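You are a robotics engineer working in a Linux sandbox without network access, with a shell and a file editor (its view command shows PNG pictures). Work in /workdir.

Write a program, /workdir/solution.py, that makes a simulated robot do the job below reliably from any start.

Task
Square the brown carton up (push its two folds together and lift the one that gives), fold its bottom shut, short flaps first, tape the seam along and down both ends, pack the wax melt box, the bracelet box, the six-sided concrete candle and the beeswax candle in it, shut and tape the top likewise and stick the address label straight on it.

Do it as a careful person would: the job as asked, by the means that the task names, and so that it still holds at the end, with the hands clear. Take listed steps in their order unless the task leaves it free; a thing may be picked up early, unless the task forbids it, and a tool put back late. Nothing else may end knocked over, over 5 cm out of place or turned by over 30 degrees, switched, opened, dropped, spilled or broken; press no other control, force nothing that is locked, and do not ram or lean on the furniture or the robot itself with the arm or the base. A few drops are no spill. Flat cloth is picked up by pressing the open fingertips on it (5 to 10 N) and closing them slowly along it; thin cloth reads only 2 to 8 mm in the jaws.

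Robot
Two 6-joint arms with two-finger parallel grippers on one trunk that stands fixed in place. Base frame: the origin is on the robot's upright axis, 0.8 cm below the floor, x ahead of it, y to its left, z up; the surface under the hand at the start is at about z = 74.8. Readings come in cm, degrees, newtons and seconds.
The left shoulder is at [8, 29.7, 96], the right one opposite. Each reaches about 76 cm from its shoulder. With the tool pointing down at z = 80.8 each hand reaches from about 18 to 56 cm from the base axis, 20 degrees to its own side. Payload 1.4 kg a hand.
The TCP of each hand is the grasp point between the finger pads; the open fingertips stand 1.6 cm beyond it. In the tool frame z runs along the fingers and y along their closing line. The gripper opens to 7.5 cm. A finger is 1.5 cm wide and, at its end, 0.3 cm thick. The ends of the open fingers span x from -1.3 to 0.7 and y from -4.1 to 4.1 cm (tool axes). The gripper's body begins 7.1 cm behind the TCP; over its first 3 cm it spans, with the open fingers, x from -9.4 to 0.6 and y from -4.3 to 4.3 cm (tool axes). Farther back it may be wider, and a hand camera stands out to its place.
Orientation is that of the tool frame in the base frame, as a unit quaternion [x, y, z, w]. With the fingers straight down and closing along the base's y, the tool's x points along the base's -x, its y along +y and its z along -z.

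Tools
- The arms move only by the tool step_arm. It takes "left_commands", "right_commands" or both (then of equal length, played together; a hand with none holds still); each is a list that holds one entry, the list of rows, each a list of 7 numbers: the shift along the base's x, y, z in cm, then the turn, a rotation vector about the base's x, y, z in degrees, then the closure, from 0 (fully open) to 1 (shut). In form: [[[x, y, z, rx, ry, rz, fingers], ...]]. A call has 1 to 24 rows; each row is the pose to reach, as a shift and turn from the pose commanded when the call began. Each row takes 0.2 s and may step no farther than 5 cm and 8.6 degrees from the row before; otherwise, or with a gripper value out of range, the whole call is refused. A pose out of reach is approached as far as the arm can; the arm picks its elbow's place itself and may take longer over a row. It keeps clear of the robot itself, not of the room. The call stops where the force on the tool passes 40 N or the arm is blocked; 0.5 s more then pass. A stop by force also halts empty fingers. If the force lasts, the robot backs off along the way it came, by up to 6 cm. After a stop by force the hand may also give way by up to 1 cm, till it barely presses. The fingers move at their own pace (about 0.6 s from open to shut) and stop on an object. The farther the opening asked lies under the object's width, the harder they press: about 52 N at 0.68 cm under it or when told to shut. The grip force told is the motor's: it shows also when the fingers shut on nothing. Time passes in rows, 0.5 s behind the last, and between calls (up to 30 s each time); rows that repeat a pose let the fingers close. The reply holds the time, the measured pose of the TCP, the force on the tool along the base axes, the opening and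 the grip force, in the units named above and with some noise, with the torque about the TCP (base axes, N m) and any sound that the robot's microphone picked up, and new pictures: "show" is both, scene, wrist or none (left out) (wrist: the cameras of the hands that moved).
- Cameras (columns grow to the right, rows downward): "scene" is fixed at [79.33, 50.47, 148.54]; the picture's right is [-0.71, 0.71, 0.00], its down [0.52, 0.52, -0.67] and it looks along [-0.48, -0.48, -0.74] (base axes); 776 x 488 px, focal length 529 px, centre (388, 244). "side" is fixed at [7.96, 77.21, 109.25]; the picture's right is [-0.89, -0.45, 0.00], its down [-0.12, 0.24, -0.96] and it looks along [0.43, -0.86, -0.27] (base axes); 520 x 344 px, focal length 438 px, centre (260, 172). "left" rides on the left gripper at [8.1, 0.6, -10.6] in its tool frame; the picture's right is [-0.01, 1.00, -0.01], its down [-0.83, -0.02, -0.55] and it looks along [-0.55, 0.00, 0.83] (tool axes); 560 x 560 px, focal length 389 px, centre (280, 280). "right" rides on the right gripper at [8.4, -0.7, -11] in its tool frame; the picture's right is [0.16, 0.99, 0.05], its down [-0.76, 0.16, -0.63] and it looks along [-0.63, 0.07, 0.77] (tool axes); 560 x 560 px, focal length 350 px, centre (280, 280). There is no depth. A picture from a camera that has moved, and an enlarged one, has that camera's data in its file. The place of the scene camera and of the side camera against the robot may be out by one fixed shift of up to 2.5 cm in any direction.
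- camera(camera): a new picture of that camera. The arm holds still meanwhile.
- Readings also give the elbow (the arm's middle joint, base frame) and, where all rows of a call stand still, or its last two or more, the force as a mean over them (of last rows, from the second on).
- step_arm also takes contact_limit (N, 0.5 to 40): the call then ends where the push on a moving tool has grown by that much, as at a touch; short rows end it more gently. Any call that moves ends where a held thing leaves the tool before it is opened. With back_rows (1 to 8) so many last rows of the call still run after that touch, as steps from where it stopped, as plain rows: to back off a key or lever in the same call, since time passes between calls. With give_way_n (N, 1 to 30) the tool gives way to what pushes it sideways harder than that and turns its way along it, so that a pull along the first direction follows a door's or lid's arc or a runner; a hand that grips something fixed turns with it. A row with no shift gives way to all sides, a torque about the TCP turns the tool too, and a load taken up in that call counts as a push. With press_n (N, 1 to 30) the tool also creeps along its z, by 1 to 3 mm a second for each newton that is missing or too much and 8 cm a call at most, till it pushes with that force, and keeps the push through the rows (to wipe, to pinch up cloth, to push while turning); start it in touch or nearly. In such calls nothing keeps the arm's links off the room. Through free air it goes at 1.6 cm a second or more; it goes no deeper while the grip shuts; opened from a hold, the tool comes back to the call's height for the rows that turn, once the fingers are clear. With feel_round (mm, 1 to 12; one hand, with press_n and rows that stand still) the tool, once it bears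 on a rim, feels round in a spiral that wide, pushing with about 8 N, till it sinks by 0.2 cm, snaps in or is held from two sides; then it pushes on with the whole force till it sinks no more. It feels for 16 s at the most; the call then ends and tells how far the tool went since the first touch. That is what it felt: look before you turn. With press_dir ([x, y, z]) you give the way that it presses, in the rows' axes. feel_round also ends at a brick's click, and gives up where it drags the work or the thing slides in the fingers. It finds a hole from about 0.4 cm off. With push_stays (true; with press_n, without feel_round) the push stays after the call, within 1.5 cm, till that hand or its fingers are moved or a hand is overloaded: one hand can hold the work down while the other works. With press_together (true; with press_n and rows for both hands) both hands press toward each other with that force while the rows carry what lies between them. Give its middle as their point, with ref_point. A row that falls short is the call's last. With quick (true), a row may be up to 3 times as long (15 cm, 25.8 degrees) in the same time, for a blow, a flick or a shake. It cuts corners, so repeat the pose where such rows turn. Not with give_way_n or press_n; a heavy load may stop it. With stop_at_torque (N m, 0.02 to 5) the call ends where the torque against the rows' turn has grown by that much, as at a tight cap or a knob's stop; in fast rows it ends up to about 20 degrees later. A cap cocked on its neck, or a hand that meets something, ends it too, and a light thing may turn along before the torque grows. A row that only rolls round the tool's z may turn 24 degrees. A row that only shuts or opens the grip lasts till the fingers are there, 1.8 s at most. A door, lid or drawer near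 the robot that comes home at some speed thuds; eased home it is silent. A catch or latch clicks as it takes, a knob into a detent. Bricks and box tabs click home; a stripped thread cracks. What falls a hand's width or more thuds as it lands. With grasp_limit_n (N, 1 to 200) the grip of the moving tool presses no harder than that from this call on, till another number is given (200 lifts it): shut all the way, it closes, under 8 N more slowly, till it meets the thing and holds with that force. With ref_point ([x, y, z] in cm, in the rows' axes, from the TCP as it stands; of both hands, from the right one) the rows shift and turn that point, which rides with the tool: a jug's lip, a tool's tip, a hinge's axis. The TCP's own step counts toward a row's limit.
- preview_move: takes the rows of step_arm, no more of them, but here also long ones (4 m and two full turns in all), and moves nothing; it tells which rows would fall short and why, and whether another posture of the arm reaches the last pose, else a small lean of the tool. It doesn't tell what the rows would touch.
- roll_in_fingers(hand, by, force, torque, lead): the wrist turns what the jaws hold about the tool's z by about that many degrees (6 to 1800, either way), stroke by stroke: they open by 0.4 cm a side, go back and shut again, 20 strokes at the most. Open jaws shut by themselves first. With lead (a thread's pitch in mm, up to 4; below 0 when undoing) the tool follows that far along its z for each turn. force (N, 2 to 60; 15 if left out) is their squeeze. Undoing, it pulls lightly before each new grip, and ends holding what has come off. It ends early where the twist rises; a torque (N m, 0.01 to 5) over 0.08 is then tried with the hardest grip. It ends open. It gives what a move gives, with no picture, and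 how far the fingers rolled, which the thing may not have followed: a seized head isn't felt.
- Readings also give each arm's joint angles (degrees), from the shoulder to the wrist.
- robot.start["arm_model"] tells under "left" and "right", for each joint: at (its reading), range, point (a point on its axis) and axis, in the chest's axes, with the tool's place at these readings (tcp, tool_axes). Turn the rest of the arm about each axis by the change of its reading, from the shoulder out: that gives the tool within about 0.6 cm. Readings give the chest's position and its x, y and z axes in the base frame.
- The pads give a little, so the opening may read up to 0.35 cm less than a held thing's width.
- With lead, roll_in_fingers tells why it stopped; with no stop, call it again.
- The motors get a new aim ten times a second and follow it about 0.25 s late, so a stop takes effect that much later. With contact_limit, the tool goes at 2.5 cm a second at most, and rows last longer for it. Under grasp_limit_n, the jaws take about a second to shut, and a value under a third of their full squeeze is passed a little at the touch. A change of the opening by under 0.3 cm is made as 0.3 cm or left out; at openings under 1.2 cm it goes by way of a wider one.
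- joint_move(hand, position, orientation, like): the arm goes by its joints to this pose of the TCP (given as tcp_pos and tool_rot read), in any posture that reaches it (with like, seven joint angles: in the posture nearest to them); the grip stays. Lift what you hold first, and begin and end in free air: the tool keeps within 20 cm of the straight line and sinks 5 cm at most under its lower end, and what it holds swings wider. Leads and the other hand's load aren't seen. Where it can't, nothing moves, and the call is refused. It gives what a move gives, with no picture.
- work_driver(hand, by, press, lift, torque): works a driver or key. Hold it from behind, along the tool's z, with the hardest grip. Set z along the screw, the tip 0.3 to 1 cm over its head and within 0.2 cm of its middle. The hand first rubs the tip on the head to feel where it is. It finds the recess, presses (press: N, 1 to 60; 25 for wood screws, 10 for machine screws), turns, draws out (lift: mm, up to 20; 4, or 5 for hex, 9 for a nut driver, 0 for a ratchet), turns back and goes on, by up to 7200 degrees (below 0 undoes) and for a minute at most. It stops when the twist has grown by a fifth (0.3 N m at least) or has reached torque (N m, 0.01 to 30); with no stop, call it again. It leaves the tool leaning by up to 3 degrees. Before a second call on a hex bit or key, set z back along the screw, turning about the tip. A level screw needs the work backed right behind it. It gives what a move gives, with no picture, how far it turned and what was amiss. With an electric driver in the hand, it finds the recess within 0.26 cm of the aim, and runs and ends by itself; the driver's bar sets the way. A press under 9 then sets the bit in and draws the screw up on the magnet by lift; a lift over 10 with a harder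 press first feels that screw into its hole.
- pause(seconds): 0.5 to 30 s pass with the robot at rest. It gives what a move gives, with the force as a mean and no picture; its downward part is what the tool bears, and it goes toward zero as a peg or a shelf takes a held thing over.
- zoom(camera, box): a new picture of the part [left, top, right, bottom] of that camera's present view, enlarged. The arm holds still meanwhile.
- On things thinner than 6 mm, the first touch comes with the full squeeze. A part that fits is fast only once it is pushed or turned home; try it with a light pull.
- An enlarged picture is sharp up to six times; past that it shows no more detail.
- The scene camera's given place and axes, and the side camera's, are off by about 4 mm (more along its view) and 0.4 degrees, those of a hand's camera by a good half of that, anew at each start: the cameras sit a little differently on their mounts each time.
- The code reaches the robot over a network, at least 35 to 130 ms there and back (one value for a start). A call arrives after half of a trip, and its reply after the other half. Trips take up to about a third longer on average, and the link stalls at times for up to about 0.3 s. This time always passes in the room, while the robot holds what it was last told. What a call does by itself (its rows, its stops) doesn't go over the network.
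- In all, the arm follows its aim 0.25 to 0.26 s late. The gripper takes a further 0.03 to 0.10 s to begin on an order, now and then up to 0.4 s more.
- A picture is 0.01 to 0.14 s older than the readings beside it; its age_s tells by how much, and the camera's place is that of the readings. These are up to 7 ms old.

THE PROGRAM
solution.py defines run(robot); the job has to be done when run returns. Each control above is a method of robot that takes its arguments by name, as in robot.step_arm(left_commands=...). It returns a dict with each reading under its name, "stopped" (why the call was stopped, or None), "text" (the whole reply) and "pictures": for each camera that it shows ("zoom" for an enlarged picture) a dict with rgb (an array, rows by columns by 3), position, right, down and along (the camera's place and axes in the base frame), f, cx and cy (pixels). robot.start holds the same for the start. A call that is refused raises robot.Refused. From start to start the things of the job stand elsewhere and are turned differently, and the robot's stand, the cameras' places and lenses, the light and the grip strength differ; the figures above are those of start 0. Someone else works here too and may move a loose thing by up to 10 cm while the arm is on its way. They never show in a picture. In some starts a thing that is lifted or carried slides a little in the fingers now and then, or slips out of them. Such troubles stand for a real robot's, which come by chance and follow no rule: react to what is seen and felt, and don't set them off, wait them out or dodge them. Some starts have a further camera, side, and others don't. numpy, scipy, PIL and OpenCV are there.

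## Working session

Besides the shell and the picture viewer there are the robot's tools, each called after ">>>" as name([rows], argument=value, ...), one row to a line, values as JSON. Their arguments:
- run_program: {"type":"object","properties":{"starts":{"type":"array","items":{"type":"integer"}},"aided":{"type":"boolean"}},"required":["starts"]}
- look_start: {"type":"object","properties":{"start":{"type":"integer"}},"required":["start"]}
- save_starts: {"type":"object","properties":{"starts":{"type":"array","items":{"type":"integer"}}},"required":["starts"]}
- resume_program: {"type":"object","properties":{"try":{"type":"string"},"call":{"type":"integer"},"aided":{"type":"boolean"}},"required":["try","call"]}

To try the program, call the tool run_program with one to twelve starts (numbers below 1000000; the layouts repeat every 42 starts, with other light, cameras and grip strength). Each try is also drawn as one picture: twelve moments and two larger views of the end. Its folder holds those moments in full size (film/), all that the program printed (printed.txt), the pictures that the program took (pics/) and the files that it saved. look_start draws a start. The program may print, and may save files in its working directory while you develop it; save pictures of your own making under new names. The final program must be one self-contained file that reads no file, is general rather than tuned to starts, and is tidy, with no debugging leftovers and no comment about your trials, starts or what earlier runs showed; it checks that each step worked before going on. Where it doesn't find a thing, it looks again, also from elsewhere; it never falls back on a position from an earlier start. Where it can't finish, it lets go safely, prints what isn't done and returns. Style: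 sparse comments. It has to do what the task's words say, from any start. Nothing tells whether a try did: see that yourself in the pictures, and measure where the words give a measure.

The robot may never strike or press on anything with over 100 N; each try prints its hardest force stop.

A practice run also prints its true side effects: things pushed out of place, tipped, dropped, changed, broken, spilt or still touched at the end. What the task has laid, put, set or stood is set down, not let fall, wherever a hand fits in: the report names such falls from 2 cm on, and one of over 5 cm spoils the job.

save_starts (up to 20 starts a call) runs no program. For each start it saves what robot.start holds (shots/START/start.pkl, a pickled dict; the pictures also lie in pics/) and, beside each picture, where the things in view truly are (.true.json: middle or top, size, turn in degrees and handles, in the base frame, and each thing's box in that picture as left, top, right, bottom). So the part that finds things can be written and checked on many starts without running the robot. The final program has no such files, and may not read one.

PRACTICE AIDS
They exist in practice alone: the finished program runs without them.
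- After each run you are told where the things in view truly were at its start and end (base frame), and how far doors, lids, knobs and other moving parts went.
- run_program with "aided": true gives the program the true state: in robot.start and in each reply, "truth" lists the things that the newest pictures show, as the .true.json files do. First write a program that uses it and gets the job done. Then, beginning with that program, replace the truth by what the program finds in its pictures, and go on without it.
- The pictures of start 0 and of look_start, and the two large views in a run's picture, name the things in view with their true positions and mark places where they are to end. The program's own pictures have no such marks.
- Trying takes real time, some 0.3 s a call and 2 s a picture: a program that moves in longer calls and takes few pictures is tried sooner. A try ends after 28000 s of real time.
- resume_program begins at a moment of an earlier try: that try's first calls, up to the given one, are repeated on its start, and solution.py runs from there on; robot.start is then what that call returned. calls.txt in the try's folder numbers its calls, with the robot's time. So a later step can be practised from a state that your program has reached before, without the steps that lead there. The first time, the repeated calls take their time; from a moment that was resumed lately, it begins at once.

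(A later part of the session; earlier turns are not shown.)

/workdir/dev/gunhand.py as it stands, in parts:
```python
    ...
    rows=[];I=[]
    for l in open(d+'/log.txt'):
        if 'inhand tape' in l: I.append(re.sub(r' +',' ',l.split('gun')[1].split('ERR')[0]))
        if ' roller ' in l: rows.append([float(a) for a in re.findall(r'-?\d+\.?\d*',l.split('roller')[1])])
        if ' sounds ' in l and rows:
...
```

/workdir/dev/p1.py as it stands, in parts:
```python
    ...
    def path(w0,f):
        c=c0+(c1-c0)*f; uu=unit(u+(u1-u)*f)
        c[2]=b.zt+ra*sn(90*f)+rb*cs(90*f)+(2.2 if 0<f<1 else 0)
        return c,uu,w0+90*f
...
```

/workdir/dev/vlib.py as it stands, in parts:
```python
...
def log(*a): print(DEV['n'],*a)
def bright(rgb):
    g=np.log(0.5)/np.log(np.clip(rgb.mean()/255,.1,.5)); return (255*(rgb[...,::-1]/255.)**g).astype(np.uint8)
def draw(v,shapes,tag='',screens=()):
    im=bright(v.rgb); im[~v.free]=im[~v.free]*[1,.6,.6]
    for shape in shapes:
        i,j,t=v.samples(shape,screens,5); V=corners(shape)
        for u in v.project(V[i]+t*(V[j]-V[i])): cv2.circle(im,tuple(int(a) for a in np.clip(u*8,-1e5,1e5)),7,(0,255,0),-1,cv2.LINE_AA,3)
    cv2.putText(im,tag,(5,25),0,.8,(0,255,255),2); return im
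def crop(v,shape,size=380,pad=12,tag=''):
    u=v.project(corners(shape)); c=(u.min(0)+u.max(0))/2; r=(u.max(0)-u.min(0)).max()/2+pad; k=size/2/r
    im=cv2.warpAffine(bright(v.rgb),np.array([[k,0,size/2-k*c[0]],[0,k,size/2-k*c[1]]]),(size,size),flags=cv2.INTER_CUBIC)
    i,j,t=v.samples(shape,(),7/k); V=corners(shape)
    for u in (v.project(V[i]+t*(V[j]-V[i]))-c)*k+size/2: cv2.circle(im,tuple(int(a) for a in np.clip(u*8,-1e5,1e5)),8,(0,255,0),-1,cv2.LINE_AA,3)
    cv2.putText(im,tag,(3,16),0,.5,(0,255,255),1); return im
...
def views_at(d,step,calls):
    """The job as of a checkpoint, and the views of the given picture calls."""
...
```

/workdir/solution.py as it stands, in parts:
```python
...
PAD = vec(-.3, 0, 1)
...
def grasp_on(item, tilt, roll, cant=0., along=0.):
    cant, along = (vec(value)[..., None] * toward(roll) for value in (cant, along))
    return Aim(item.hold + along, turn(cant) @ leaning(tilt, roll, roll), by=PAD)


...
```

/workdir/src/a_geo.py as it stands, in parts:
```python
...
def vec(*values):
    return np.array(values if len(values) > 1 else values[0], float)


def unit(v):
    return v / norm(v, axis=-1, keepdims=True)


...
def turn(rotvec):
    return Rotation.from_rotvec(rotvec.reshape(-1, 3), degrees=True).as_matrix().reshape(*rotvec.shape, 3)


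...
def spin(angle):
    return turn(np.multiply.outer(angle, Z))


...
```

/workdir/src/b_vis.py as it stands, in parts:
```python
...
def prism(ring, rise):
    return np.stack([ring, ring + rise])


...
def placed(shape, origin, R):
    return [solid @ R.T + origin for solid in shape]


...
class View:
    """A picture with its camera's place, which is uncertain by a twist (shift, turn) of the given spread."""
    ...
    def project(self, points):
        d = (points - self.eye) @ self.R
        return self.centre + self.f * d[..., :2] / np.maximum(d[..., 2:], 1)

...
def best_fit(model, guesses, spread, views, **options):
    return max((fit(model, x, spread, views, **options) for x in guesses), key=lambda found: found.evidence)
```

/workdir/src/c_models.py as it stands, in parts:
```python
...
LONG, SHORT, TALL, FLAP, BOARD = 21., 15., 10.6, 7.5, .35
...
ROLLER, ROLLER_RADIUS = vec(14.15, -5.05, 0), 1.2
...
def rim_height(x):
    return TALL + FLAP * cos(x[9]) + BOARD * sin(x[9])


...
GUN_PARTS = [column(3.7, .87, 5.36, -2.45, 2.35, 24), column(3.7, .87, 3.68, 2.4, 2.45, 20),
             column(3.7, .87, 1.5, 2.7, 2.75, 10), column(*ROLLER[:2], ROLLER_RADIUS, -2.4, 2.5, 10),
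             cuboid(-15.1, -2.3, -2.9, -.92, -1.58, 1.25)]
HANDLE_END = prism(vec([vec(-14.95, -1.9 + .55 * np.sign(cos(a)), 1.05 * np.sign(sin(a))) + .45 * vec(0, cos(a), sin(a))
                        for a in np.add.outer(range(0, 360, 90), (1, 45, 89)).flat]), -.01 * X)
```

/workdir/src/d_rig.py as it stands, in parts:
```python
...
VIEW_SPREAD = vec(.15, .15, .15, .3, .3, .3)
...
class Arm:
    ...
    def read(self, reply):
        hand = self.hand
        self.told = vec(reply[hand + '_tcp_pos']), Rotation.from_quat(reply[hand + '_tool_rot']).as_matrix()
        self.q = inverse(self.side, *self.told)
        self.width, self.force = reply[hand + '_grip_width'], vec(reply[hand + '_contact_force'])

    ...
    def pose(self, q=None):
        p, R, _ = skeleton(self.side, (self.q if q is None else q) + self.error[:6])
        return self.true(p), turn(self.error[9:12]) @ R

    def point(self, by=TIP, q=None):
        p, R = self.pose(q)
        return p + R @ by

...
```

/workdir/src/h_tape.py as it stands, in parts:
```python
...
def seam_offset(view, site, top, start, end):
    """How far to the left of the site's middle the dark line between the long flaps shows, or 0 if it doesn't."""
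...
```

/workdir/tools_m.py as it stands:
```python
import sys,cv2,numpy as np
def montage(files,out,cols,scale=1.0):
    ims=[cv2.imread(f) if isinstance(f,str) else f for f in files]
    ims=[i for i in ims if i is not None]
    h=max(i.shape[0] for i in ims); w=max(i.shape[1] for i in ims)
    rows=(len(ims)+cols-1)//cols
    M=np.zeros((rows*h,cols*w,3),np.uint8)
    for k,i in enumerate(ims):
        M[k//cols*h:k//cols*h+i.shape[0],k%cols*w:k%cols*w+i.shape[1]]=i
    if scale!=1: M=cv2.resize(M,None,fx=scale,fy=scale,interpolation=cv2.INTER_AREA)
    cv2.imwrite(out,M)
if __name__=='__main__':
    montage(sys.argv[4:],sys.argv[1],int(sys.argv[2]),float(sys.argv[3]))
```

View /tmp/o.png

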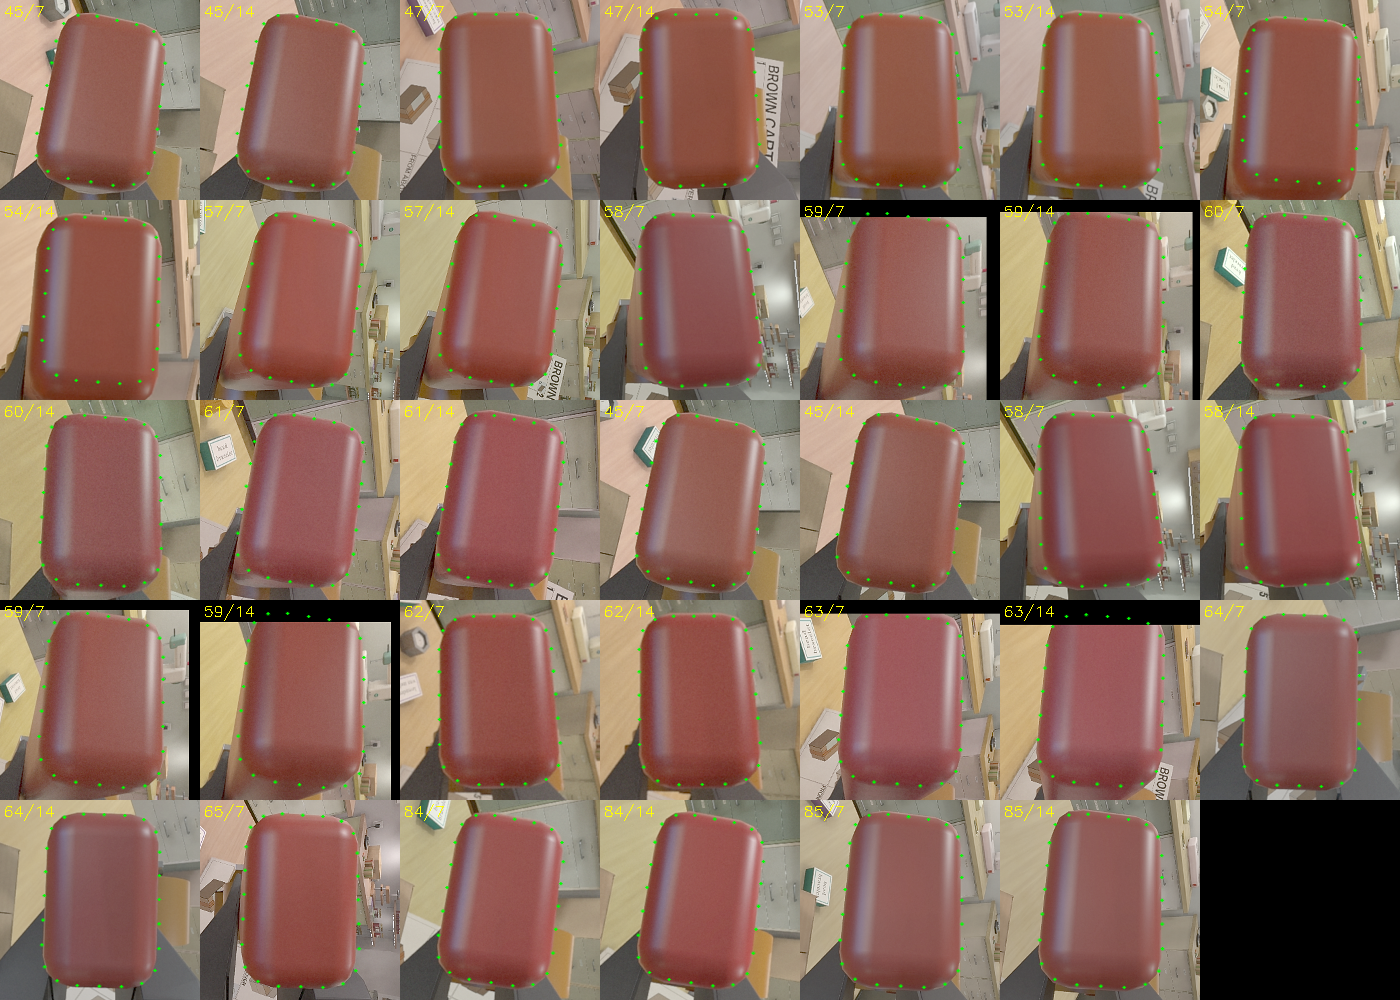

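```bash
cd /workdir && cat dev/h.py | head -120 && cat > /tmp/v2.py <<'E'
exec(open('/workdir/dev/vlib.py').read())
out=[]
for d,step in (('081_start65',7),('081_start64',14),('080_start47',14)):
    d='/workdir/runs/'+d
    f=glob.glob(f'{d}/ck_{step}_*')
    n=int(os.path.basename(f[0]).split('_')[2])
    j,V=views_at(d,step,[n-2,n-1])
    g=grasp_on(j.gun,j.gun.tilt,0)
    R=j.right.pose()[1]@g.R.T
    sh=placed([p-g.point for p in GUN_PARTS],j.right.point(PAD),R)
    out.append(np.hstack([cv2.resize(draw(V[0],[sh]),(420,420)),crop(V[1],sh[:4],420,40)]))
cv2.imwrite('/tmp/o.png',np.vstack(out))
E
python3 /tmp/v2.py
```

```text
# ================================================================ dev harness
import pickle, time, traceback, glob, os, sys
np.set_printoptions(precision=2, suppress=True, linewidth=220)
cv2.setNumThreads(1)
DEV = dict(n=0, truth={}, seen={}, t=0.)
def log(*a):
    if not a: return
    with open('log.txt', 'a') as f: print(f"{DEV['n']} {DEV['t']:.0f}s", *a, file=f)
def flaps():
    T = DEV['truth']; o = ''
    g = lambda n: '%.0f' % T['brown carton ' + n]['now'] if DEV['seen'].get('brown carton ' + n) == DEV['n'] else '-'
    if DEV['seen'].get('brown carton') == DEV['n']: c = T['brown carton']; o = f"C{c['centre']} y{c['yaw']:.0f} t{c['tilt']} "
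    return o + 'w' + '/'.join(g(s + ' wall') for s in ('left', 'back')) + ''.join(' ' + k[0].upper() + ','.join(g(f'{s} {k} flap') for s in ('left', 'right', 'front', 'back')) for k in ('bottom', 'top'))
def miss(thing, x):
    n = {'concrete candle': 'six-sided concrete candle', 'tape gun': 'red tape gun', 'label': 'address label', 'carton': 'brown carton'}.get(thing.name, thing.name)
    t = DEV['truth'].get(n)
    if not t: return ''
    old = '' if DEV['seen'][n] == DEV['n'] else '(old)'
    c = vec(t['centre']); mine = corners(thing.model(x)[:1]).mean(0) if hasattr(thing, 'nominal') else x[:3]
    if thing.name == 'carton': mine = min((thing.model(x)[k].mean((0, 1)) for k in (0, 6)), key=lambda m: norm(m - c))
    return f"ERR{old}{(mine - c).round(1)} {wrap(x[3] - t['yaw'], 30 if 'candle' in n else 90):.0f}" + (f" k{x[6] * thing.nominal[2] / t['size'][2]:.2f}" if hasattr(thing, 'nominal') else '')
def roller_state(j, grasp):
    if not DEV['truth']: return ()
    x = j.carton.x; S = spin(x[3]); o = x[:3] + (rim_height(x) + BOARD) * Z; G = j.right.pose()[1] @ grasp.R.T
    g = DEV['truth']['red tape gun']; hv = vec(g['handles'][0]) - g['centre']; p = 191 - np.degrees(np.arctan2(hv[2], -np.hypot(*hv[:2])))
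    true = g['centre'] + spin(g['yaw']) @ turn(p * Y) @ turn(90 * X) @ ROLLER
    c = DEV['truth']['brown carton']; yaw = x[3] + wrap(c['yaw'] - x[3], 180); T = spin(yaw); w = vec(c['centre'])
    oc = w - np.sign((w - x[:3]) @ S[:, 1]) * 7.675 * T[:, 1] + (TALL / 2 + BOARD) * Z
    return ((j.right.point(PAD + (ROLLER - grasp.point) @ grasp.R) - o) @ S).round(1), round(-np.degrees(np.arcsin(G[2, 0]))), 'true', ((true - oc) @ T).round(1), round(p), round(g['yaw'] - yaw), g['tilt'], 'f', push_estimate(j.right, PAD + (ROLLER - grasp.point) @ grasp.R, x[3])
def push_estimate(arm, by, yaw):
    nudged = arm.q + np.degrees(1e-4) * np.eye(6); J = (arm.point(by, nudged) - arm.point(by)) * 1e4
    tq = (inverse(arm.side, *arm.order[:2]) - arm.q) * JOINT_STIFFNESS
    if arm.weight: m = arm.load.mean(0); tq -= (arm.point(m, nudged) - arm.point(m))[:, 2] * 1e4 * arm.weight
    w = 1 / vec(150, 150, 150, 15, 15, 15)
    return (np.linalg.lstsq(J * w[:, None], tq * w, rcond=None)[0] @ spin(yaw)).round().astype(int)
class Recorder:
    def __init__(s, robot): s.r, s.start, s.Refused = robot, robot.start, robot.Refused
    def __getattr__(s, tool):
        def call(**k):
            r = getattr(s.r, tool)(**k); DEV['n'] += 1; DEV['t'] = r.get('time_s', DEV['t'])
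            for t in r.get('truth', []): DEV['truth'][t['name']] = t; DEV['seen'][t['name']] = DEV['n']
            slim = {**r, 'pictures': {c: {a: b for a, b in p.items() if a != 'rgb'} for c, p in r.get('pictures', {}).items()}}
            with open('rec.pkl', 'ab') as f: pickle.dump((DEV['n'], tool, k, slim), f)
            return r
        return call
_move = Rig.move
def logged_move(self, paths, *a, **k):
    fr = [f for f in traceback.extract_stack() if f.name not in ('logged_move', 'travel', 'grip', 'go', 'play')]
    where = f'{fr[-1].name}:{fr[-1].lineno}'; h = len(self.heard)
    try: _move(self, paths, *a, **k)
    except Failed as e: where += f' !!STOP {e}'; raise
    finally:
        (c1, r1), (c2, r2) = (arm.balls() for arm in self.arms); gap = (cdist(c1, c2) - r2 - r1[:, None]).min()
        log(' ', where, *[f"{arm.hand[0].upper()}{arm.point().round(1)} F{arm.force.round().astype(int)} w{arm.width:.2f} m{min(margin(inverse(arm.side, *o[:2])) for o in paths[arm]):.0f}" for arm in paths], f'gap{gap:.1f}' if gap < 3 else '', flaps(), self.heard[h:])
Rig.move = logged_move
class Saver(pickle.Pickler):
    def persistent_id(s, o):
        if isinstance(o, Recorder): return 'robot'
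        if callable(o) and globals().get(getattr(o, '__name__', '')) is o: return o.__name__
def load_job(file, robot):
    class Loader(pickle.Unpickler):
        def persistent_load(s, n): return robot if n == 'robot' else globals()[n]
    job, dev = Loader(open(file, 'rb')).load(); DEV.update(dev); job.rig.attempt = 0; job.carton.__class__ = Carton; [vars(a).setdefault('idle', False) for a in job.rig.arms]; return job
def run(robot):
    robot = Recorder(robot); first = 0; t0 = robot.start['time_s']
    if t0 > 1:
        for file in sorted(glob.glob('/workdir/runs/*/ck_*.pkl'), key=os.path.getmtime, reverse=True):
            _, k, n, t, x = os.path.basename(file)[:-4].split('_')
            if abs(float(t) - t0) < .3 and abs(float(x) - robot.start['left_tcp_pos'][0]) < .3: break
        else: raise SystemExit('no checkpoint at %s' % t0)
        job, first = load_job(file, robot), int(k)
    else: job = Job(robot); pickle.dump(robot.start, open('start.pkl', 'wb'))
    for k, (step, _) in list(enumerate(Job.STEPS))[first:LAST + 1]:
        log('==', k, step)
        try: job.do(step) if hasattr(job, 'do') else getattr(job, step)()
        except Exception as e:
            log(traceback.format_exc()); print('FAILED', k, step, repr(e)[:200]); job.give_up(); break
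        job.rig.wait(.5)
        Saver(open(f"ck_{k + 1}_{DEV['n']}_{DEV['t']:.2f}_{job.left.told[0][0]:.2f}.pkl", 'wb')).dump((job, DEV))
    import resource
    print('cpu %.0f s, %.0f MB' % (time.process_time(), resource.getrusage(0).ru_maxrss / 1e3))
```

View /tmp/o.png

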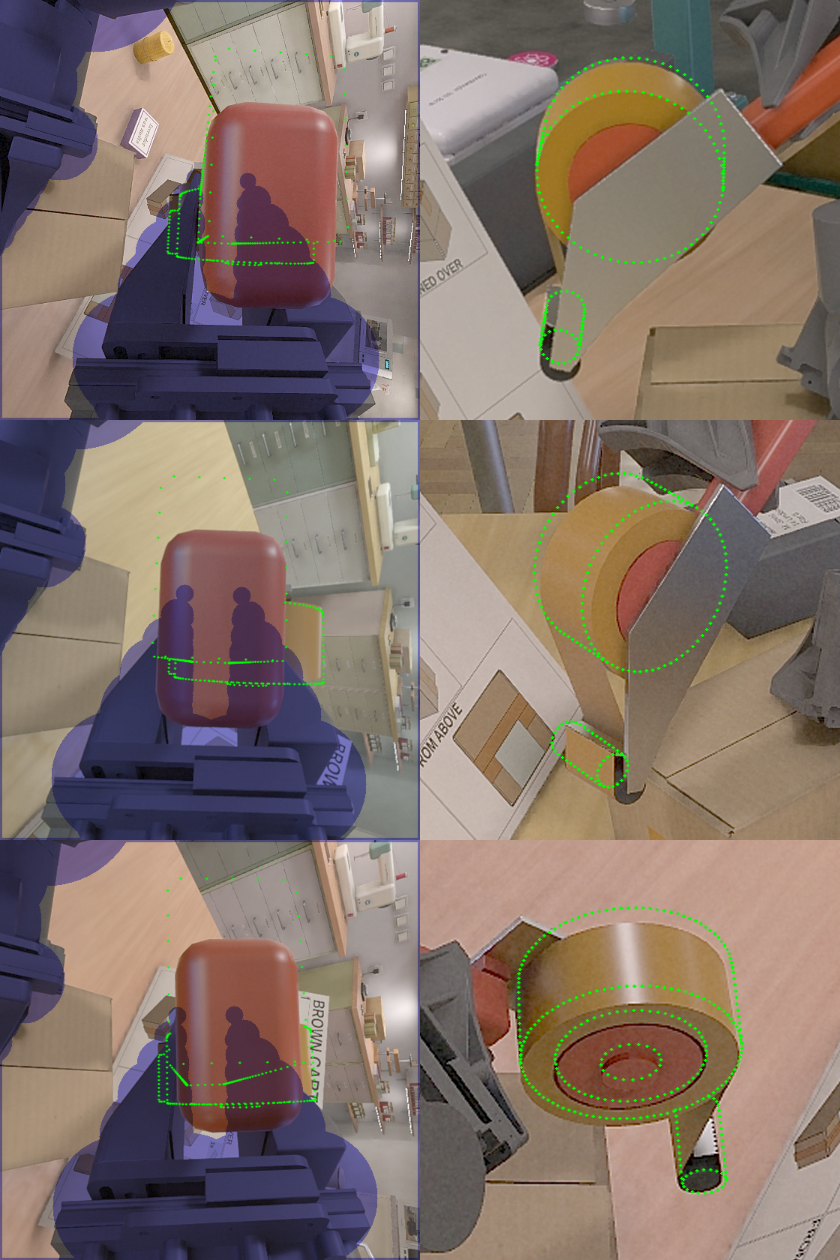

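```bash
cd /workdir && cat src/e_survey.py
```

```text
# ---------------------------------------------------------------- finding things

TABLE_LEVEL = 74.5
SURE = .5
GOODS = (('wax melt box', box_parts, (8.62, 5.27, 2.64), 180),
         ('bracelet box', box_parts, (7.61, 5.58, 3.04), 180),
         ('concrete candle', hex_parts, (5.77, 5., 4.31), 60),
         ('beeswax candle', pillar_parts, (4.21, 4.21, 7.6), 15))


class Thing:
    """A model, its parameters as last seen, how far they may be off, and the turns to try in a search."""

    held, grasp, packed, upset = None, None, None, False

    def __init__(self, name, model, x, spread, yaws):
        self.name, self.model, self.x, self.spread, self.yaws = name, model, vec(x), vec(spread), yaws

    def guesses(self, reach, views, count):
        return search(self.model, self.x, reach, self.yaws, views, self.spread[0], count)

    def see(self, x, views):
        self.x = x

    @property
    def shape(self):
        return self.model(self.x)

    @property
    def middle(self):
        points = corners(self.shape)
        return (points.min(0) + points.max(0)) / 2


class Carton(Thing):
    def __init__(self, x):
        super().__init__('carton', lying_carton, x, (1.5, 1.5, 0, 5, 0), range(-30, 31, 6))

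    def site_of(self, slot):
        return np.concatenate([self.x[:3] + slot[..., :3] @ spin(self.x[3]).T, self.x[3] + slot[..., 3:]], -1)

    def slot_of(self, site):
        return np.r_[(site[:3] - self.x[:3]) @ spin(self.x[3]), site[3:4] - self.x[3]]

    def holds(self, point):
        return bool((abs(self.slot_of(point)[:2]) < (LONG / 2, SHORT / 2)).all())


class Good(Thing):
    """One of the things to pack. Like the gun, it is gripped across its y axis; discs cover it from above."""

    side, squeeze, weight, tilt, foot = 1, 14, 0., -5, 0.

    def __init__(self, name, parts, size, period, place):
        super().__init__(name, partial(rigid, parts(*size)), (*place, 0, 0, 0, 1),
                         (1, 1, 0, 8, 0, 0, .04), range(0, period, 15))
        self.nominal, self.period, self.restaged = vec(size), period, False

    length = property(lambda self: self.nominal[0] * self.x[6])
    width = property(lambda self: self.nominal[1] * self.x[6])
    height = property(lambda self: self.nominal[2] * self.x[6])
    span = property(lambda self: self.length if self.x[5] else self.width)
    hold = property(lambda self: (.75 * self.height - .3) * Z)

    def guesses(self, reach, views, count):
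        """A candle that has been upset may lie on its side."""
        if not self.upset or self.period == 180:
            return super().guesses(reach, views, count)
        topple = vec(0, 0, self.width / 2, 0, 0, 90, 0)
        standing = self.x - self.x[5] / 90 * topple
        return (search(self.model, standing, reach, self.yaws, views, 1, count)
                + search(self.model, standing + topple, reach, range(0, 360, 15), views, 1, 2 * count))

    def see(self, x, views):
        ways = [x, x + np.r_[self.height * attitude(x)[:, 2], 180, 0, 0, 0]] if x[5] and self.period == 60 else [x]
        self.x = max(ways, key=lambda x: evidence(self.model(x)[-1:], views, self.model(x)[:-1], .5))

    @property
    def discs(self):
        if self.period < 180:
            return vec([(0, 0, self.length / 2)])
        return vec([(end * self.length / 4, 0, .62 * self.width) for end in (-1, 1)])


class Gun(Thing):
    side, squeeze, weight, tilt, foot = -1, 200, 4., 43, 2.9
    period, span, height, hold = 360, 2., 5.7, vec(-5.1, -1.9, -1.2)
    discs = vec((-14, -1.9, 2), (-10, -1.9, 2.5), (-5, -1.9, 2.5), (3.7, .9, 5.4), (9, -3, 3), (13.5, -4, 2.5))

    def __init__(self, place):
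        super().__init__('tape gun', partial(rigid, GUN_PARTS), (*place + self.foot * Z, 0, 0, 0, 1),
                         (1.5, 1.5, 0, 6, 0, 0, 0), range(-108, 109, 12))


class Bench:
    """What stands where, as the cameras tell it."""

    def __init__(self, robot):
        self.rig = Rig(robot, self.obstacles)
        self.left, self.right = self.rig.arms
        self.level, self.things = TABLE_LEVEL, []
        self.fixed = [cuboid(14, 120, -90, 90, 60, TABLE_LEVEL + 11), cuboid(62, 120, -50, 50, 60, TABLE_LEVEL + 30)]

    def obstacles(self, *but):
        return self.fixed + self.screens(*but)

    def screens(self, *but):
        return [solid for thing in self.things if not thing.held and thing not in but for solid in thing.shape]

    def on_table(self, x, y):
        return vec(x, y, self.level)

    def survey(self):
        rig, views, overviews = self.rig, [], []
        for arm in rig.arms:
            rig.stand_by(rig.other(arm))
            postures = []
            for distance in (44, 38, 34, 32, 32, 32):
                views.append(rig.look(arm, self.on_table(45, 0), distance, 55, None, postures))
                postures.append(arm.q)
            for x, y in ((52, 24), (42, 48)):
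                overviews.append(rig.look(arm, self.on_table(x, y * arm.side), 42, 65))
        rig.stand_by(self.right)
        views.append(rig.scene(self.on_table(47, 0), 26))
        overviews += [rig.scene(self.on_table(47, y), radius) for y, radius in ((34, 28), (-36, 28), (0, 70))]
        self.find_carton(views)
        for view in overviews:
            view.put(view.locate())
        self.find_table([views[0], views[6], *overviews[1::2], overviews[-1]])
        self.gun = Gun(self.on_table(50, -35))
        self.feeder = Thing('label', feeder_shape, (50, -42, self.level + 7.5, 0), (1.5, 1.5, .2, 6), range(-96, 97, 12))
        self.goods = [Good(*good, self.on_table(48, 27)) for good in GOODS]
        self.find_all(self.right, [self.gun, self.feeder], (28, 28), [*overviews[2:4], overviews[5]], views)
        self.find_all(self.left, self.goods, (28, 35), [views[0], *overviews[:2], overviews[4]], views[1:])
        self.fixed, self.gun_home = furniture_shape(self.table), self.gun.x[:4].copy()

    def find_table(self, views):
        guesses = search(table_shape, (*self.on_table(26, 0), 0), vec(14, 28), range(-12, 13, 2), views, 2, 8)
        found = best_fit(table_shape, guesses, (3, 3, 0, 3), views, window=2)
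        log('table', found.evidence, found.x)
        if found.evidence < .4:
            raise Failed('the table was not found')
        self.table = found.x

    def inset(self, points):
        """How far the points lie inside the free part of the table."""
        local = (points - self.table[:3]) @ spin(self.table[3])
        return np.minimum(22.5 - abs(local[..., 0] - 22.5), TABLE_WIDTH / 2 - abs(local[..., 1]))

    def find_all(self, arm, things, reach, views, further=()):
        """Searches round the things' places, takes the surest first, and looks from elsewhere for the rest."""
        missing = list(things)
        for attempt in range(4):
            found, screens = [], self.screens(*missing)
            for thing in missing:
                for x in thing.guesses(vec(reach), views, 7):
                    best = sorted([*views, *further], key=lambda view: -len(view.support(thing.model(x))))[:5]
                    found.append((fit(thing.model, x, thing.spread, best, thing.spread[0], screens), thing))
            for result, thing in sorted(found, key=lambda item: -item[0].evidence):
                if thing in missing and result.evidence > SURE and self.plausible(thing, result, views):
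                    log(thing.name, round(result.evidence, 2), result.x, miss(thing, result.x))
                    thing.see(result.x, views)
                    missing.remove(thing)
                    self.things += [thing] * (thing not in self.things)
            if not missing:
                return
            missing[0].upset = attempt > 0 or missing[0].upset
            spots = missing[0].x[:2] + vec(reach) * self.rig.random.uniform(-.6, .6, (4, 2))
            views, further = [self.rig.look(arm, self.on_table(*spot), 36) for spot in spots], views
        raise Failed(f'the {missing[0].name} was not found')

    def plausible(self, thing, found, views):
        """Not where another thing is seen as well, nor in the carton unless it was put there."""
        middle, carton = corners(thing.model(found.x)[:1]).mean(0), self.carton
        if thing is not carton and carton.model is standing_carton and carton.holds(middle) != (thing.packed is not None):
            return False
        rivals = [other for other in self.things if other not in (thing, carton) and clearance(middle[None], 0, other.shape) < .5]
        return all(fit(other.model, other.x, other.spread, views).evidence < found.evidence - .15 for other in rivals)

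    def recognise(self, thing, views, reach=0):
        """Updates the thing's place if the views show it there or within reach."""
        guesses = [thing.x, *thing.guesses(reach, views, 3)] if reach else [thing.x]
        spread = thing.spread * (np.arange(len(thing.x)) < 5)
        found = best_fit(thing.model, guesses, spread, views, screens=self.screens(thing))
        log('see', thing.name, round(found.evidence, 2), found.x, miss(thing, found.x))
        if found.evidence < SURE - .05 or not self.plausible(thing, found, views):
            return False
        thing.see(found.x, views)
        return True

    def find(self, arm, thing, distance=28.):
        """Looks at the thing anew, since it may have been moved."""
        views = [self.rig.look(arm, thing.middle, distance), self.rig.scene(thing.middle, 24)]
        if not self.recognise(thing, views, 13):
            self.find_all(arm, [thing], (21, 21), views)
        return views[:1]

    def find_carton(self, views):
        """Finds the flat carton, which also serves as the pattern for calibrating arms and cameras."""
        def sight(view, guesses, window):
            return best_fit(lying_carton, guesses, (3, 3, 1, 5, 0), [view], window=window, slack=12)

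        guess, best = vec(*self.on_table(45, 5), -90, FLAT), Fit(0, None, None)
        for view in views[::6] + views[1::3]:
            found = sight(view, search(lying_carton, guess, (21, 28), range(-88, 90, 8), [view], 2, 3), 2)
            best = max(best, found, key=lambda found: found.evidence)
            if best.evidence > .55:
                break
        x = best.x
        sightings = [sight(view, search(lying_carton, x, 7, (-6, 0, 6), [view], 1.5, 2), 1.5) for view in views]
        x = self.calibrate(x, views, sightings)
        reverse = x + vec(*SHORT * toward(x[3]), 180, 0)
        if evidence(lying_carton(reverse), views) > evidence(lying_carton(x), views) + .02:
            x = reverse
        log('rev', evidence(lying_carton(reverse), views), evidence(lying_carton(x), views), vec([s.evidence for s in sightings]))
        x = self.calibrate(x, views, [sight(view, [x], .7) for view in views])
        self.level = x[2]
        self.carton = Carton(x)
        self.things = [self.carton]

    def calibrate(self, guess, views, sightings):
        """Sets the errors of arms and cameras under which the sightings agree, and returns what they show."""
        rig = self.rig

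        def marks(x, place):
            points = upright([vec([-10, -12, 0], [-10, 12, 0], [25, 12, 0], [25, -12, 0], [7, 0, 15])], x)[0]
            return (points - place[0]) @ place[1]

        def residuals(state):
            rig.left.error, rig.right.error = state[:36].reshape(2, -1) * ARM_ERROR
            rig.scene_error = state[36:42] * SCENE_ERROR
            x[:4] = guess[:4] + 10 * state[42:]
            misses = vec([(marks(x, view.locate()) - points).ravel() for view, points in seen]) / .35
            size = dot(misses, misses)[:, None] / 40 + 1e-9
            return np.r_[state, (misses * np.sqrt(np.log1p(size) / size)).ravel()]

        seen = [(view, marks(found.x, found.places[0])) for view, found in zip(views, sightings) if found.evidence > .35]
        if len(seen) < 8:
            raise Failed('the carton was not found')
        x = guess.copy()
        r = residuals(least_squares(residuals, np.zeros(46), ftol=1e-3).x)
        log('calibrated', x, len(seen), norm(r[:42]), norm(r[46:].reshape(-1, 15), axis=1).round(1))
        if norm(r[:42]) > 8:
            raise Failed('the views of the carton do not agree')
        for view in views:
            view.put(view.locate())
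        return x
```

```bash
cd /workdir && cat > dev/gunset.py <<'E'
exec(open('/workdir/dev/vlib.py').read())
import re
def passes(pattern):
    for d in sorted(glob.glob('/workdir/runs/'+pattern)):
        text=open(d+'/log.txt').read().splitlines()
        for step in (7,14):
            f=glob.glob(f'{d}/ck_{step}_*')
            if not f: continue
            n=int(os.path.basename(f[0]).split('_')[2])
            rows=[[float(a) for a in re.findall(r'-?\d+\.?\d*',l.split('roller')[1])] for l in text if ' roller ' in l and n<int(l.split()[0])<n+34]
            if len(rows)<13: continue
            j,V=views_at(d,step,[n-2,n-1])
            yield d[-11:].replace('_start','#')+'/%d'%step,j,V,np.array(rows)
E
cat > /tmp/v2.py <<'E'
exec(open('/workdir/dev/gunset.py').read())
out=[]
for tag,j,V,rows in passes('08[01]_start*'):
    g=grasp_on(j.gun,j.gun.tilt,0); R=j.right.pose()[1]@g.R.T; v=V[1]
    e=unit((v.eye-j.right.point(PAD))@R)
    print(tag,e.round(2))
    if e[2]>-.4: continue
    xs,ys=np.meshgrid(np.arange(-8,18,.05),np.arange(8,-8,-.05))
    P=(np.stack([xs,ys,0*xs-2.9],-1)-g.point)@R.T+j.right.point(PAD)
    u=v.project(P).astype(np.float32)
    im=cv2.remap(bright(v.rgb),u[...,0],u[...,1],cv2.INTER_CUBIC)
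    for a in range(-8,18,2):
        for b in range(-6,8,2): cv2.circle(im,(int((a+8)*20),int((8-b)*20)),3 if a==b==0 else 1,(0,255,0),-1)
    cv2.putText(im,tag,(3,16),0,.5,(0,255,255),1); out.append(im)
out=out[:9]
while len(out)%3: out.append(0*out[0])
cv2.imwrite('/tmp/o.png',np.vstack([np.hstack(out[i:i+3]) for i in range(0,len(out),3)]))
E
python3 /tmp/v2.py
```

```text
080#45/7 [-0.78 -0.01  0.63]
080#45/14 [-0.82  0.03  0.58]
080#47/7 [-0.37  0.62  0.7 ]
080#47/14 [-0.45  0.61  0.65]
080#53/7 [0.26 0.97 0.01]
080#53/14 [0.16 0.99 0.03]
080#54/7 [-0.12  0.62 -0.77]
080#54/14 [-0.14  0.71 -0.69]
080#57/7 [-0.51  0.53 -0.68]
080#57/14 [-0.52  0.56 -0.64]
080#58/7 [-0.36  0.61 -0.71]
080#59/7 [-0.7  -0.01  0.71]
080#59/14 [-0.73  0.05  0.68]
080#60/7 [ 0.05  1.   -0.07]
080#60/14 [-0.05  1.   -0.05]
080#61/7 [-0.48  0.53  0.7 ]
080#61/14 [-0.55  0.52  0.66]
081#45/7 [-0.78 -0.01  0.63]
081#45/14 [-0.82  0.03  0.57]
081#58/7 [-0.35  0.62 -0.7 ]
081#58/14 [-0.39  0.66 -0.65]
081#59/7 [-0.71 -0.01  0.7 ]
081#59/14 [-0.74  0.04  0.67]
081#62/7 [-0.13  0.42 -0.9 ]
081#62/14 [-0.13  0.49 -0.86]
081#63/7 [-0.18  0.56  0.81]
081#63/14 [-0.26  0.56  0.79]
081#64/7 [ 0.09  0.57 -0.82]
081#64/14 [ 0.18  0.68 -0.71]
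081#65/7 [-0.24  0.32 -0.92]
081#84/7 [-0.47  0.33  0.82]
081#84/14 [-0.56  0.27  0.78]
081#85/7 [-0.54  0.44  0.72]
081#85/14 [-0.58  0.46  0.67]
```

View /tmp/o.png

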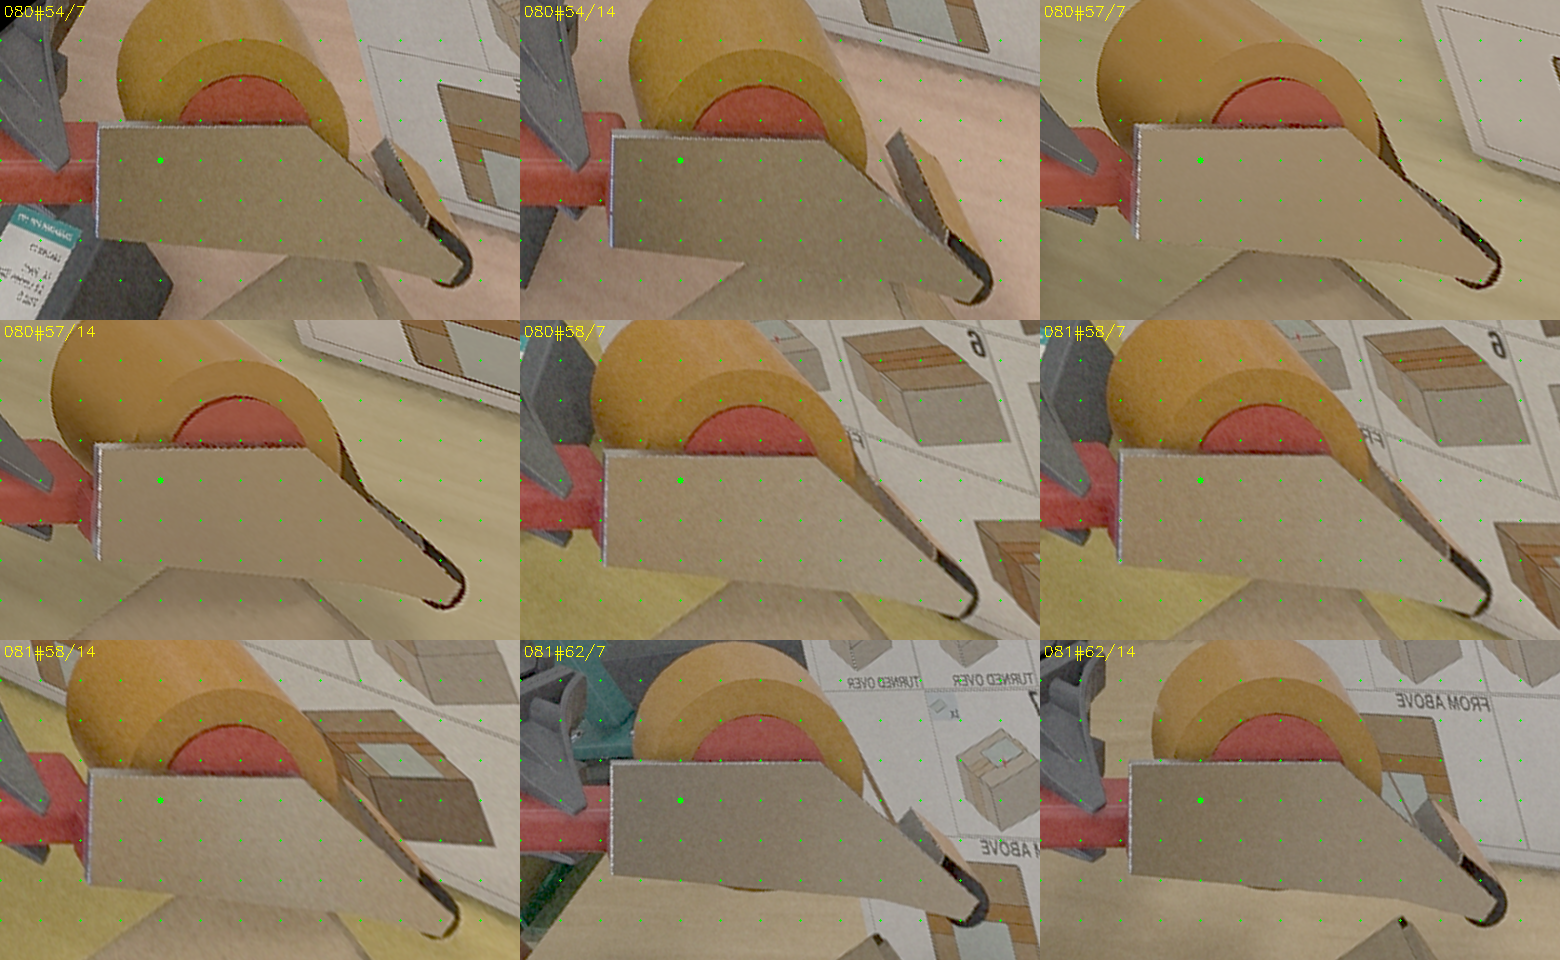

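```bash
cd /workdir && cat > /tmp/v3.py <<'E'
exec(open('/workdir/dev/gunset.py').read())
import copy
LG=[]
def log(*a): LG.append(a)
PLATE=prism(vec((-3.3,1.6,-2.9),(-3.3,-3.9,-2.9),(15.7,-5.4,-2.9),(7.1,1.6,-2.9)),.2*Z)
HE=prism(HANDLE_END[0]+.08*X,-.09*X)
def est(j,views,g,spread,slack,plate=(0,0),guess=(0,-6,6),window=.7):
    arm=j.right; R=arm.pose()[1]@g.R.T; o=arm.point(PAD)
    def model(x): return placed([p-g.point for p in GUN_PARTS[:4]+[PLATE+(x[6],x[7],0),HE]],o+R@x[:3],R@turn(x[3:6]))
    f=best_fit(model,[vec(0,0,0,0,p,0,0,0) for p in guess],(*spread,*plate),views,window=window,slack=slack)
    d=R@(f.x[:3]+(turn(f.x[3:6])-np.eye(3))@(ROLLER-g.point))
    return f,(d@spin(j.carton.x[3]))[1],model(f.x)
out=[];A=[]
for tag,j,V,rows in passes('08[01]_start*'):
    g=grasp_on(j.gun,j.gun.tilt,0); x=j.carton.x; top=rim_height(x)+BOARD
    by=lambda g: PAD+(ROLLER-g.point)@g.R
    old=((j.right.point(by(j.gun.grasp))-j.right.point(by(g)))@spin(x[3]))[1]
    U=View(dict(rgb=V[0].rgb,f=V[0].f,cx=V[0].centre[0]+.5,cy=V[0].centre[1]+.5),V[0].place,VIEW_SPREAD,[])
    s=seam_offset(V[0],x,top,5,9.5); s2=seam_offset(V[1],x,top,5,9.5)
    dy=(rows[:,5]-rows[:,1])[[0,4,12]]+old
    f1,d1,sh=est(j,V,g,(.4,.15,.4,1,5,1),.5,(.4,.4))
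    f2,d2,_=est(j,[U,V[1]],g,(.4,.15,.4,1,5,1),.5,(.4,.4))
    A.append([*dy,s,s2,old,d1,d2,*f2.x])
    print(tag,'dy',dy.round(1),'seam %.2f %.2f old %.1f'%(s,s2,old),'| %.2f %.1f'%(f1.evidence,d1),'| %.2f %.1f'%(f2.evidence,d2),f2.x.round(1))
A=np.array(A); np.save('/tmp/A.npy',A)
for n,k in (('old',5),('m',6),('u',7)):
    for w in (0,1): r=A[:,:3].mean(1)+w*A[:,3]-A[:,k]; print(n,w,r.mean().round(2),r.std().round(2),abs(r-r.mean()).max().round(2))
E
time python3 /tmp/v3.py
```

```text
080#45/7 dy [-0.7 -0.7 -0.8] seam 0.40 0.10 old -0.7 | 0.60 -0.8 | 0.35 1.9 [-0.1 -0.1 -0.6 -0.3  3.8 -0.3  0.   0. ]
080#45/14 dy [-0.5 -0.1 -0.1] seam 0.30 0.45 old -0.8 | 0.68 -0.9 | 0.40 1.8 [-0.1 -0.  -0.5 -0.4  3.9 -0.3  0.   0. ]
080#47/7 dy [-0.8 -0.4 -0.5] seam 0.25 -0.30 old -0.8 | 0.63 -0.7 | 0.55 -1.0 [-0.1 -0.1  1.   0.4 -0.1 -0.6 -0.2  0.4]
080#47/14 dy [0.7 0.7 0.9] seam 0.65 -0.15 old 0.3 | 0.61 0.5 | 0.56 0.6 [ 0.3 -0.1  0.3  0.7  2.7 -0.9 -0.1  0.5]
080#53/7 dy [-0.1  0.2  0.2] seam 0.05 0.00 old -0.2 | 0.64 -0.3 | 0.47 0.1 [-0.   0.1 -0.6 -0.5 -1.2  1.1  0.1  0.9]
080#53/14 dy [-0.3  0.3 -0.1] seam 0.10 -0.00 old -0.3 | 0.62 -0.4 | 0.51 0.0 [ 0.2  0.1 -0.1 -0.8 -0.1  0.3  0.   0.3]
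080#54/7 dy [0.1 0.3 0.1] seam 0.30 0.60 old 0.2 | 0.56 0.0 | 0.50 1.2 [ 0.2 -0.   0.3  0.3  4.5  0.3 -0.   0.5]
080#54/14 dy [1.  1.  0.7] seam 0.10 0.65 old 0.9 | 0.51 1.7 | 0.48 0.3 [ 0.1 -0.  -0.6 -0.2 -0.8 -0.5 -0.5  0.5]
080#57/7 dy [-0.   0.1 -0.1] seam 0.30 0.65 old 0.1 | 0.52 0.1 | 0.48 -0.1 [ 0.  -0.1  0.  -0.4 -0.3 -0.3 -0.2  0.5]
080#57/14 dy [0.4 0.5 0.1] seam 0.05 0.50 old 0.0 | 0.53 -0.3 | 0.52 0.0 [ 0.1 -0.1 -0.1  0.1 -0.3  0.  -0.3  0.6]
080#58/7 dy [0.6 0.4 0.6] seam -0.25 -0.25 old 0.0 | 0.55 0.5 | 0.52 0.2 [-0.3 -0.1 -0.1 -0.1  0.3 -0.7 -0.4  0.6]
080#59/7 dy [0.4 0.6 0.1] seam 0.25 0.00 old -0.3 | 0.36 -0.1 | 0.37 0.1 [ 0.  -0.1 -0.2  0.3 -0.3 -0.2  0.   0.5]
080#59/14 dy [-0.3  0.1 -0.2] seam 0.40 -0.00 old 0.0 | 0.33 -0.0 | 0.39 0.0 [ 0.1 -0.1 -0.1  0.3 -0.4  0.2  0.   0.6]
080#60/7 dy [-0.2  0.  -0.5] seam -0.00 1.70 old -0.1 | 0.53 -0.2 | 0.45 -0.3 [-0.3 -0.1 -0.  -0.9 -0.7 -0.5  0.   0. ]
080#60/14 dy [ 0.1  0.2 -0.1] seam -0.00 1.75 old -0.2 | 0.58 -0.3 | 0.51 -0.3 [-0.2 -0.1 -0.1 -0.6 -1.  -0.4  0.   0. ]
080#61/7 dy [0.7 0.5 0.1] seam -0.05 -0.00 old 0.0 | 0.60 -0.1 | 0.55 -0.0 [ 0.1 -0.1 -0.1  0.  -0.4 -0.5 -0.1  0.6]
080#61/14 dy [ 0.2  0.2 -0. ] seam 0.10 -0.00 old -0.2 | 0.66 -0.3 | 0.55 -0.3 [ 0.2 -0.1  0.   0.1 -0.7 -0.3 -0.1  0.5]
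081#45/7 dy [-0.4 -0.6 -0.8] seam 0.10 0.05 old -0.7 | 0.51 -0.8 | 0.38 1.5 [-0.1 -0.1 -0.5 -0.3  3.  -0.3  0.   0. ]
081#45/14 dy [0.7 0.5 0.3] seam 0.05 0.05 old -0.0 | 0.62 0.4 | 0.40 1.0 [-0.1 -0.   0.4  0.1  4.  -0.3  0.   0. ]
081#58/7 dy [ 0.4  0.5 -0.1] seam -0.05 0.45 old 0.0 | 0.54 0.2 | 0.52 0.1 [-0.4 -0.1 -0.1  0.   0.  -0.6 -0.5  0.6]
081#58/14 dy [0.5 0.6 0.2] seam -0.30 0.45 old 0.0 | 0.59 0.2 | 0.53 0.1 [-0.1 -0.1 -0.1 -0.2  0.1 -0.9 -0.4  0.6]
081#59/7 dy [-0.4  0.2 -0.6] seam 0.55 0.00 old 0.0 | 0.34 -0.1 | 0.38 0.1 [ 0.1 -0.  -0.2  0.2 -0.2 -0.  -0.   0.6]
081#59/14 dy [0.3 0.5 0.2] seam 0.20 -0.15 old 0.0 | 0.33 -0.1 | 0.37 0.3 [ 0.2 -0.  -0.3  0.1  0.1  0.3  0.1  0.5]
081#62/7 dy [ 0.1  0.4 -0.2] seam 0.35 0.55 old 0.3 | 0.63 0.8 | 0.61 1.0 [ 0.  -0.1 -0.3  0.3  2.1  0.2 -0.2  0.5]
081#62/14 dy [ 0.2  0.3 -0. ] seam 0.40 -0.00 old 0.3 | 0.62 0.7 | 0.60 0.8 [-0.  -0.1 -0.2  0.6  1.4  0.2 -0.3  0.5]
081#63/7 dy [0.  0.2 0. ] seam 0.40 0.30 old 0.5 | 0.56 0.3 | 0.48 0.4 [-0.6  0.1  0.5 -0.4  2.6  1.  -0.2  0.6]
081#63/14 dy [0.4 0.5 0.6] seam 0.30 0.35 old 1.1 | 0.49 0.2 | 0.40 0.1 [-0.4  0.1 -0.7 -0.3 -1.7  1.4  1.1  0.5]
081#64/7 dy [0.8 0.5 0.1] seam 0.05 0.45 old 0.8 | 0.64 0.9 | 0.63 0.9 [ 0.2 -0.1 -0.   0.7  2.4 -0.7 -0.4  0.4]
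081#64/14 dy [0.8 1.5 1.3] seam 0.25 0.65 old 1.5 | 0.63 1.4 | 0.61 1.4 [ 0.2 -0.1  0.1  0.5  4.5 -0.7 -0.3  0.4]
081#65/7 dy [1.9 1.4 1.2] seam 0.10 0.10 old 0.0 | 0.58 2.0 | 0.57 1.9 [-0.  -0.   0.1  0.4  5.7 -0.  -0.5  0.6]
081#84/7 dy [-0.2 -0.  -0.3] seam -0.00 0.05 old 0.1 | 0.62 -0.1 | 0.51 0.3 [ 0.  -0.2 -0.  -0.5  1.  -0.4 -0.   0.3]
081#84/14 dy [ 0.1  0.4 -0. ] seam 0.20 -0.10 old -0.2 | 0.60 -0.4 | 0.45 0.4 [-0.1 -0.1  0.7 -0.5  3.2 -0.3 -0.  -0.1]
081#85/7 dy [-0.  -0.1 -0.2] seam 0.10 0.20 old -0.0 | 0.65 -0.0 | 0.57 0.0 [ 0.2 -0.1  0.  -0.1  0.1 -0.2 -0.3  0.4]
081#85/14 dy [-0.5 -0.2 -0.4] seam 0.45 -0.00 old 0.2 | 0.63 0.1 | 0.56 0.2 [ 0.1 -0.1 -0.1 -0.2  0.5 -0.5 -0.3  0.4]
old 0 0.13 0.41 1.37
old 1 0.3 0.39 1.3
m 0 0.05 0.38 0.87
m 1 0.23 0.39 0.95
u 0 -0.27 0.75 2.4
u 1 -0.09 0.71 2.18
real	0m31.247s
user	0m29.916s
sys	0m1.252s
```

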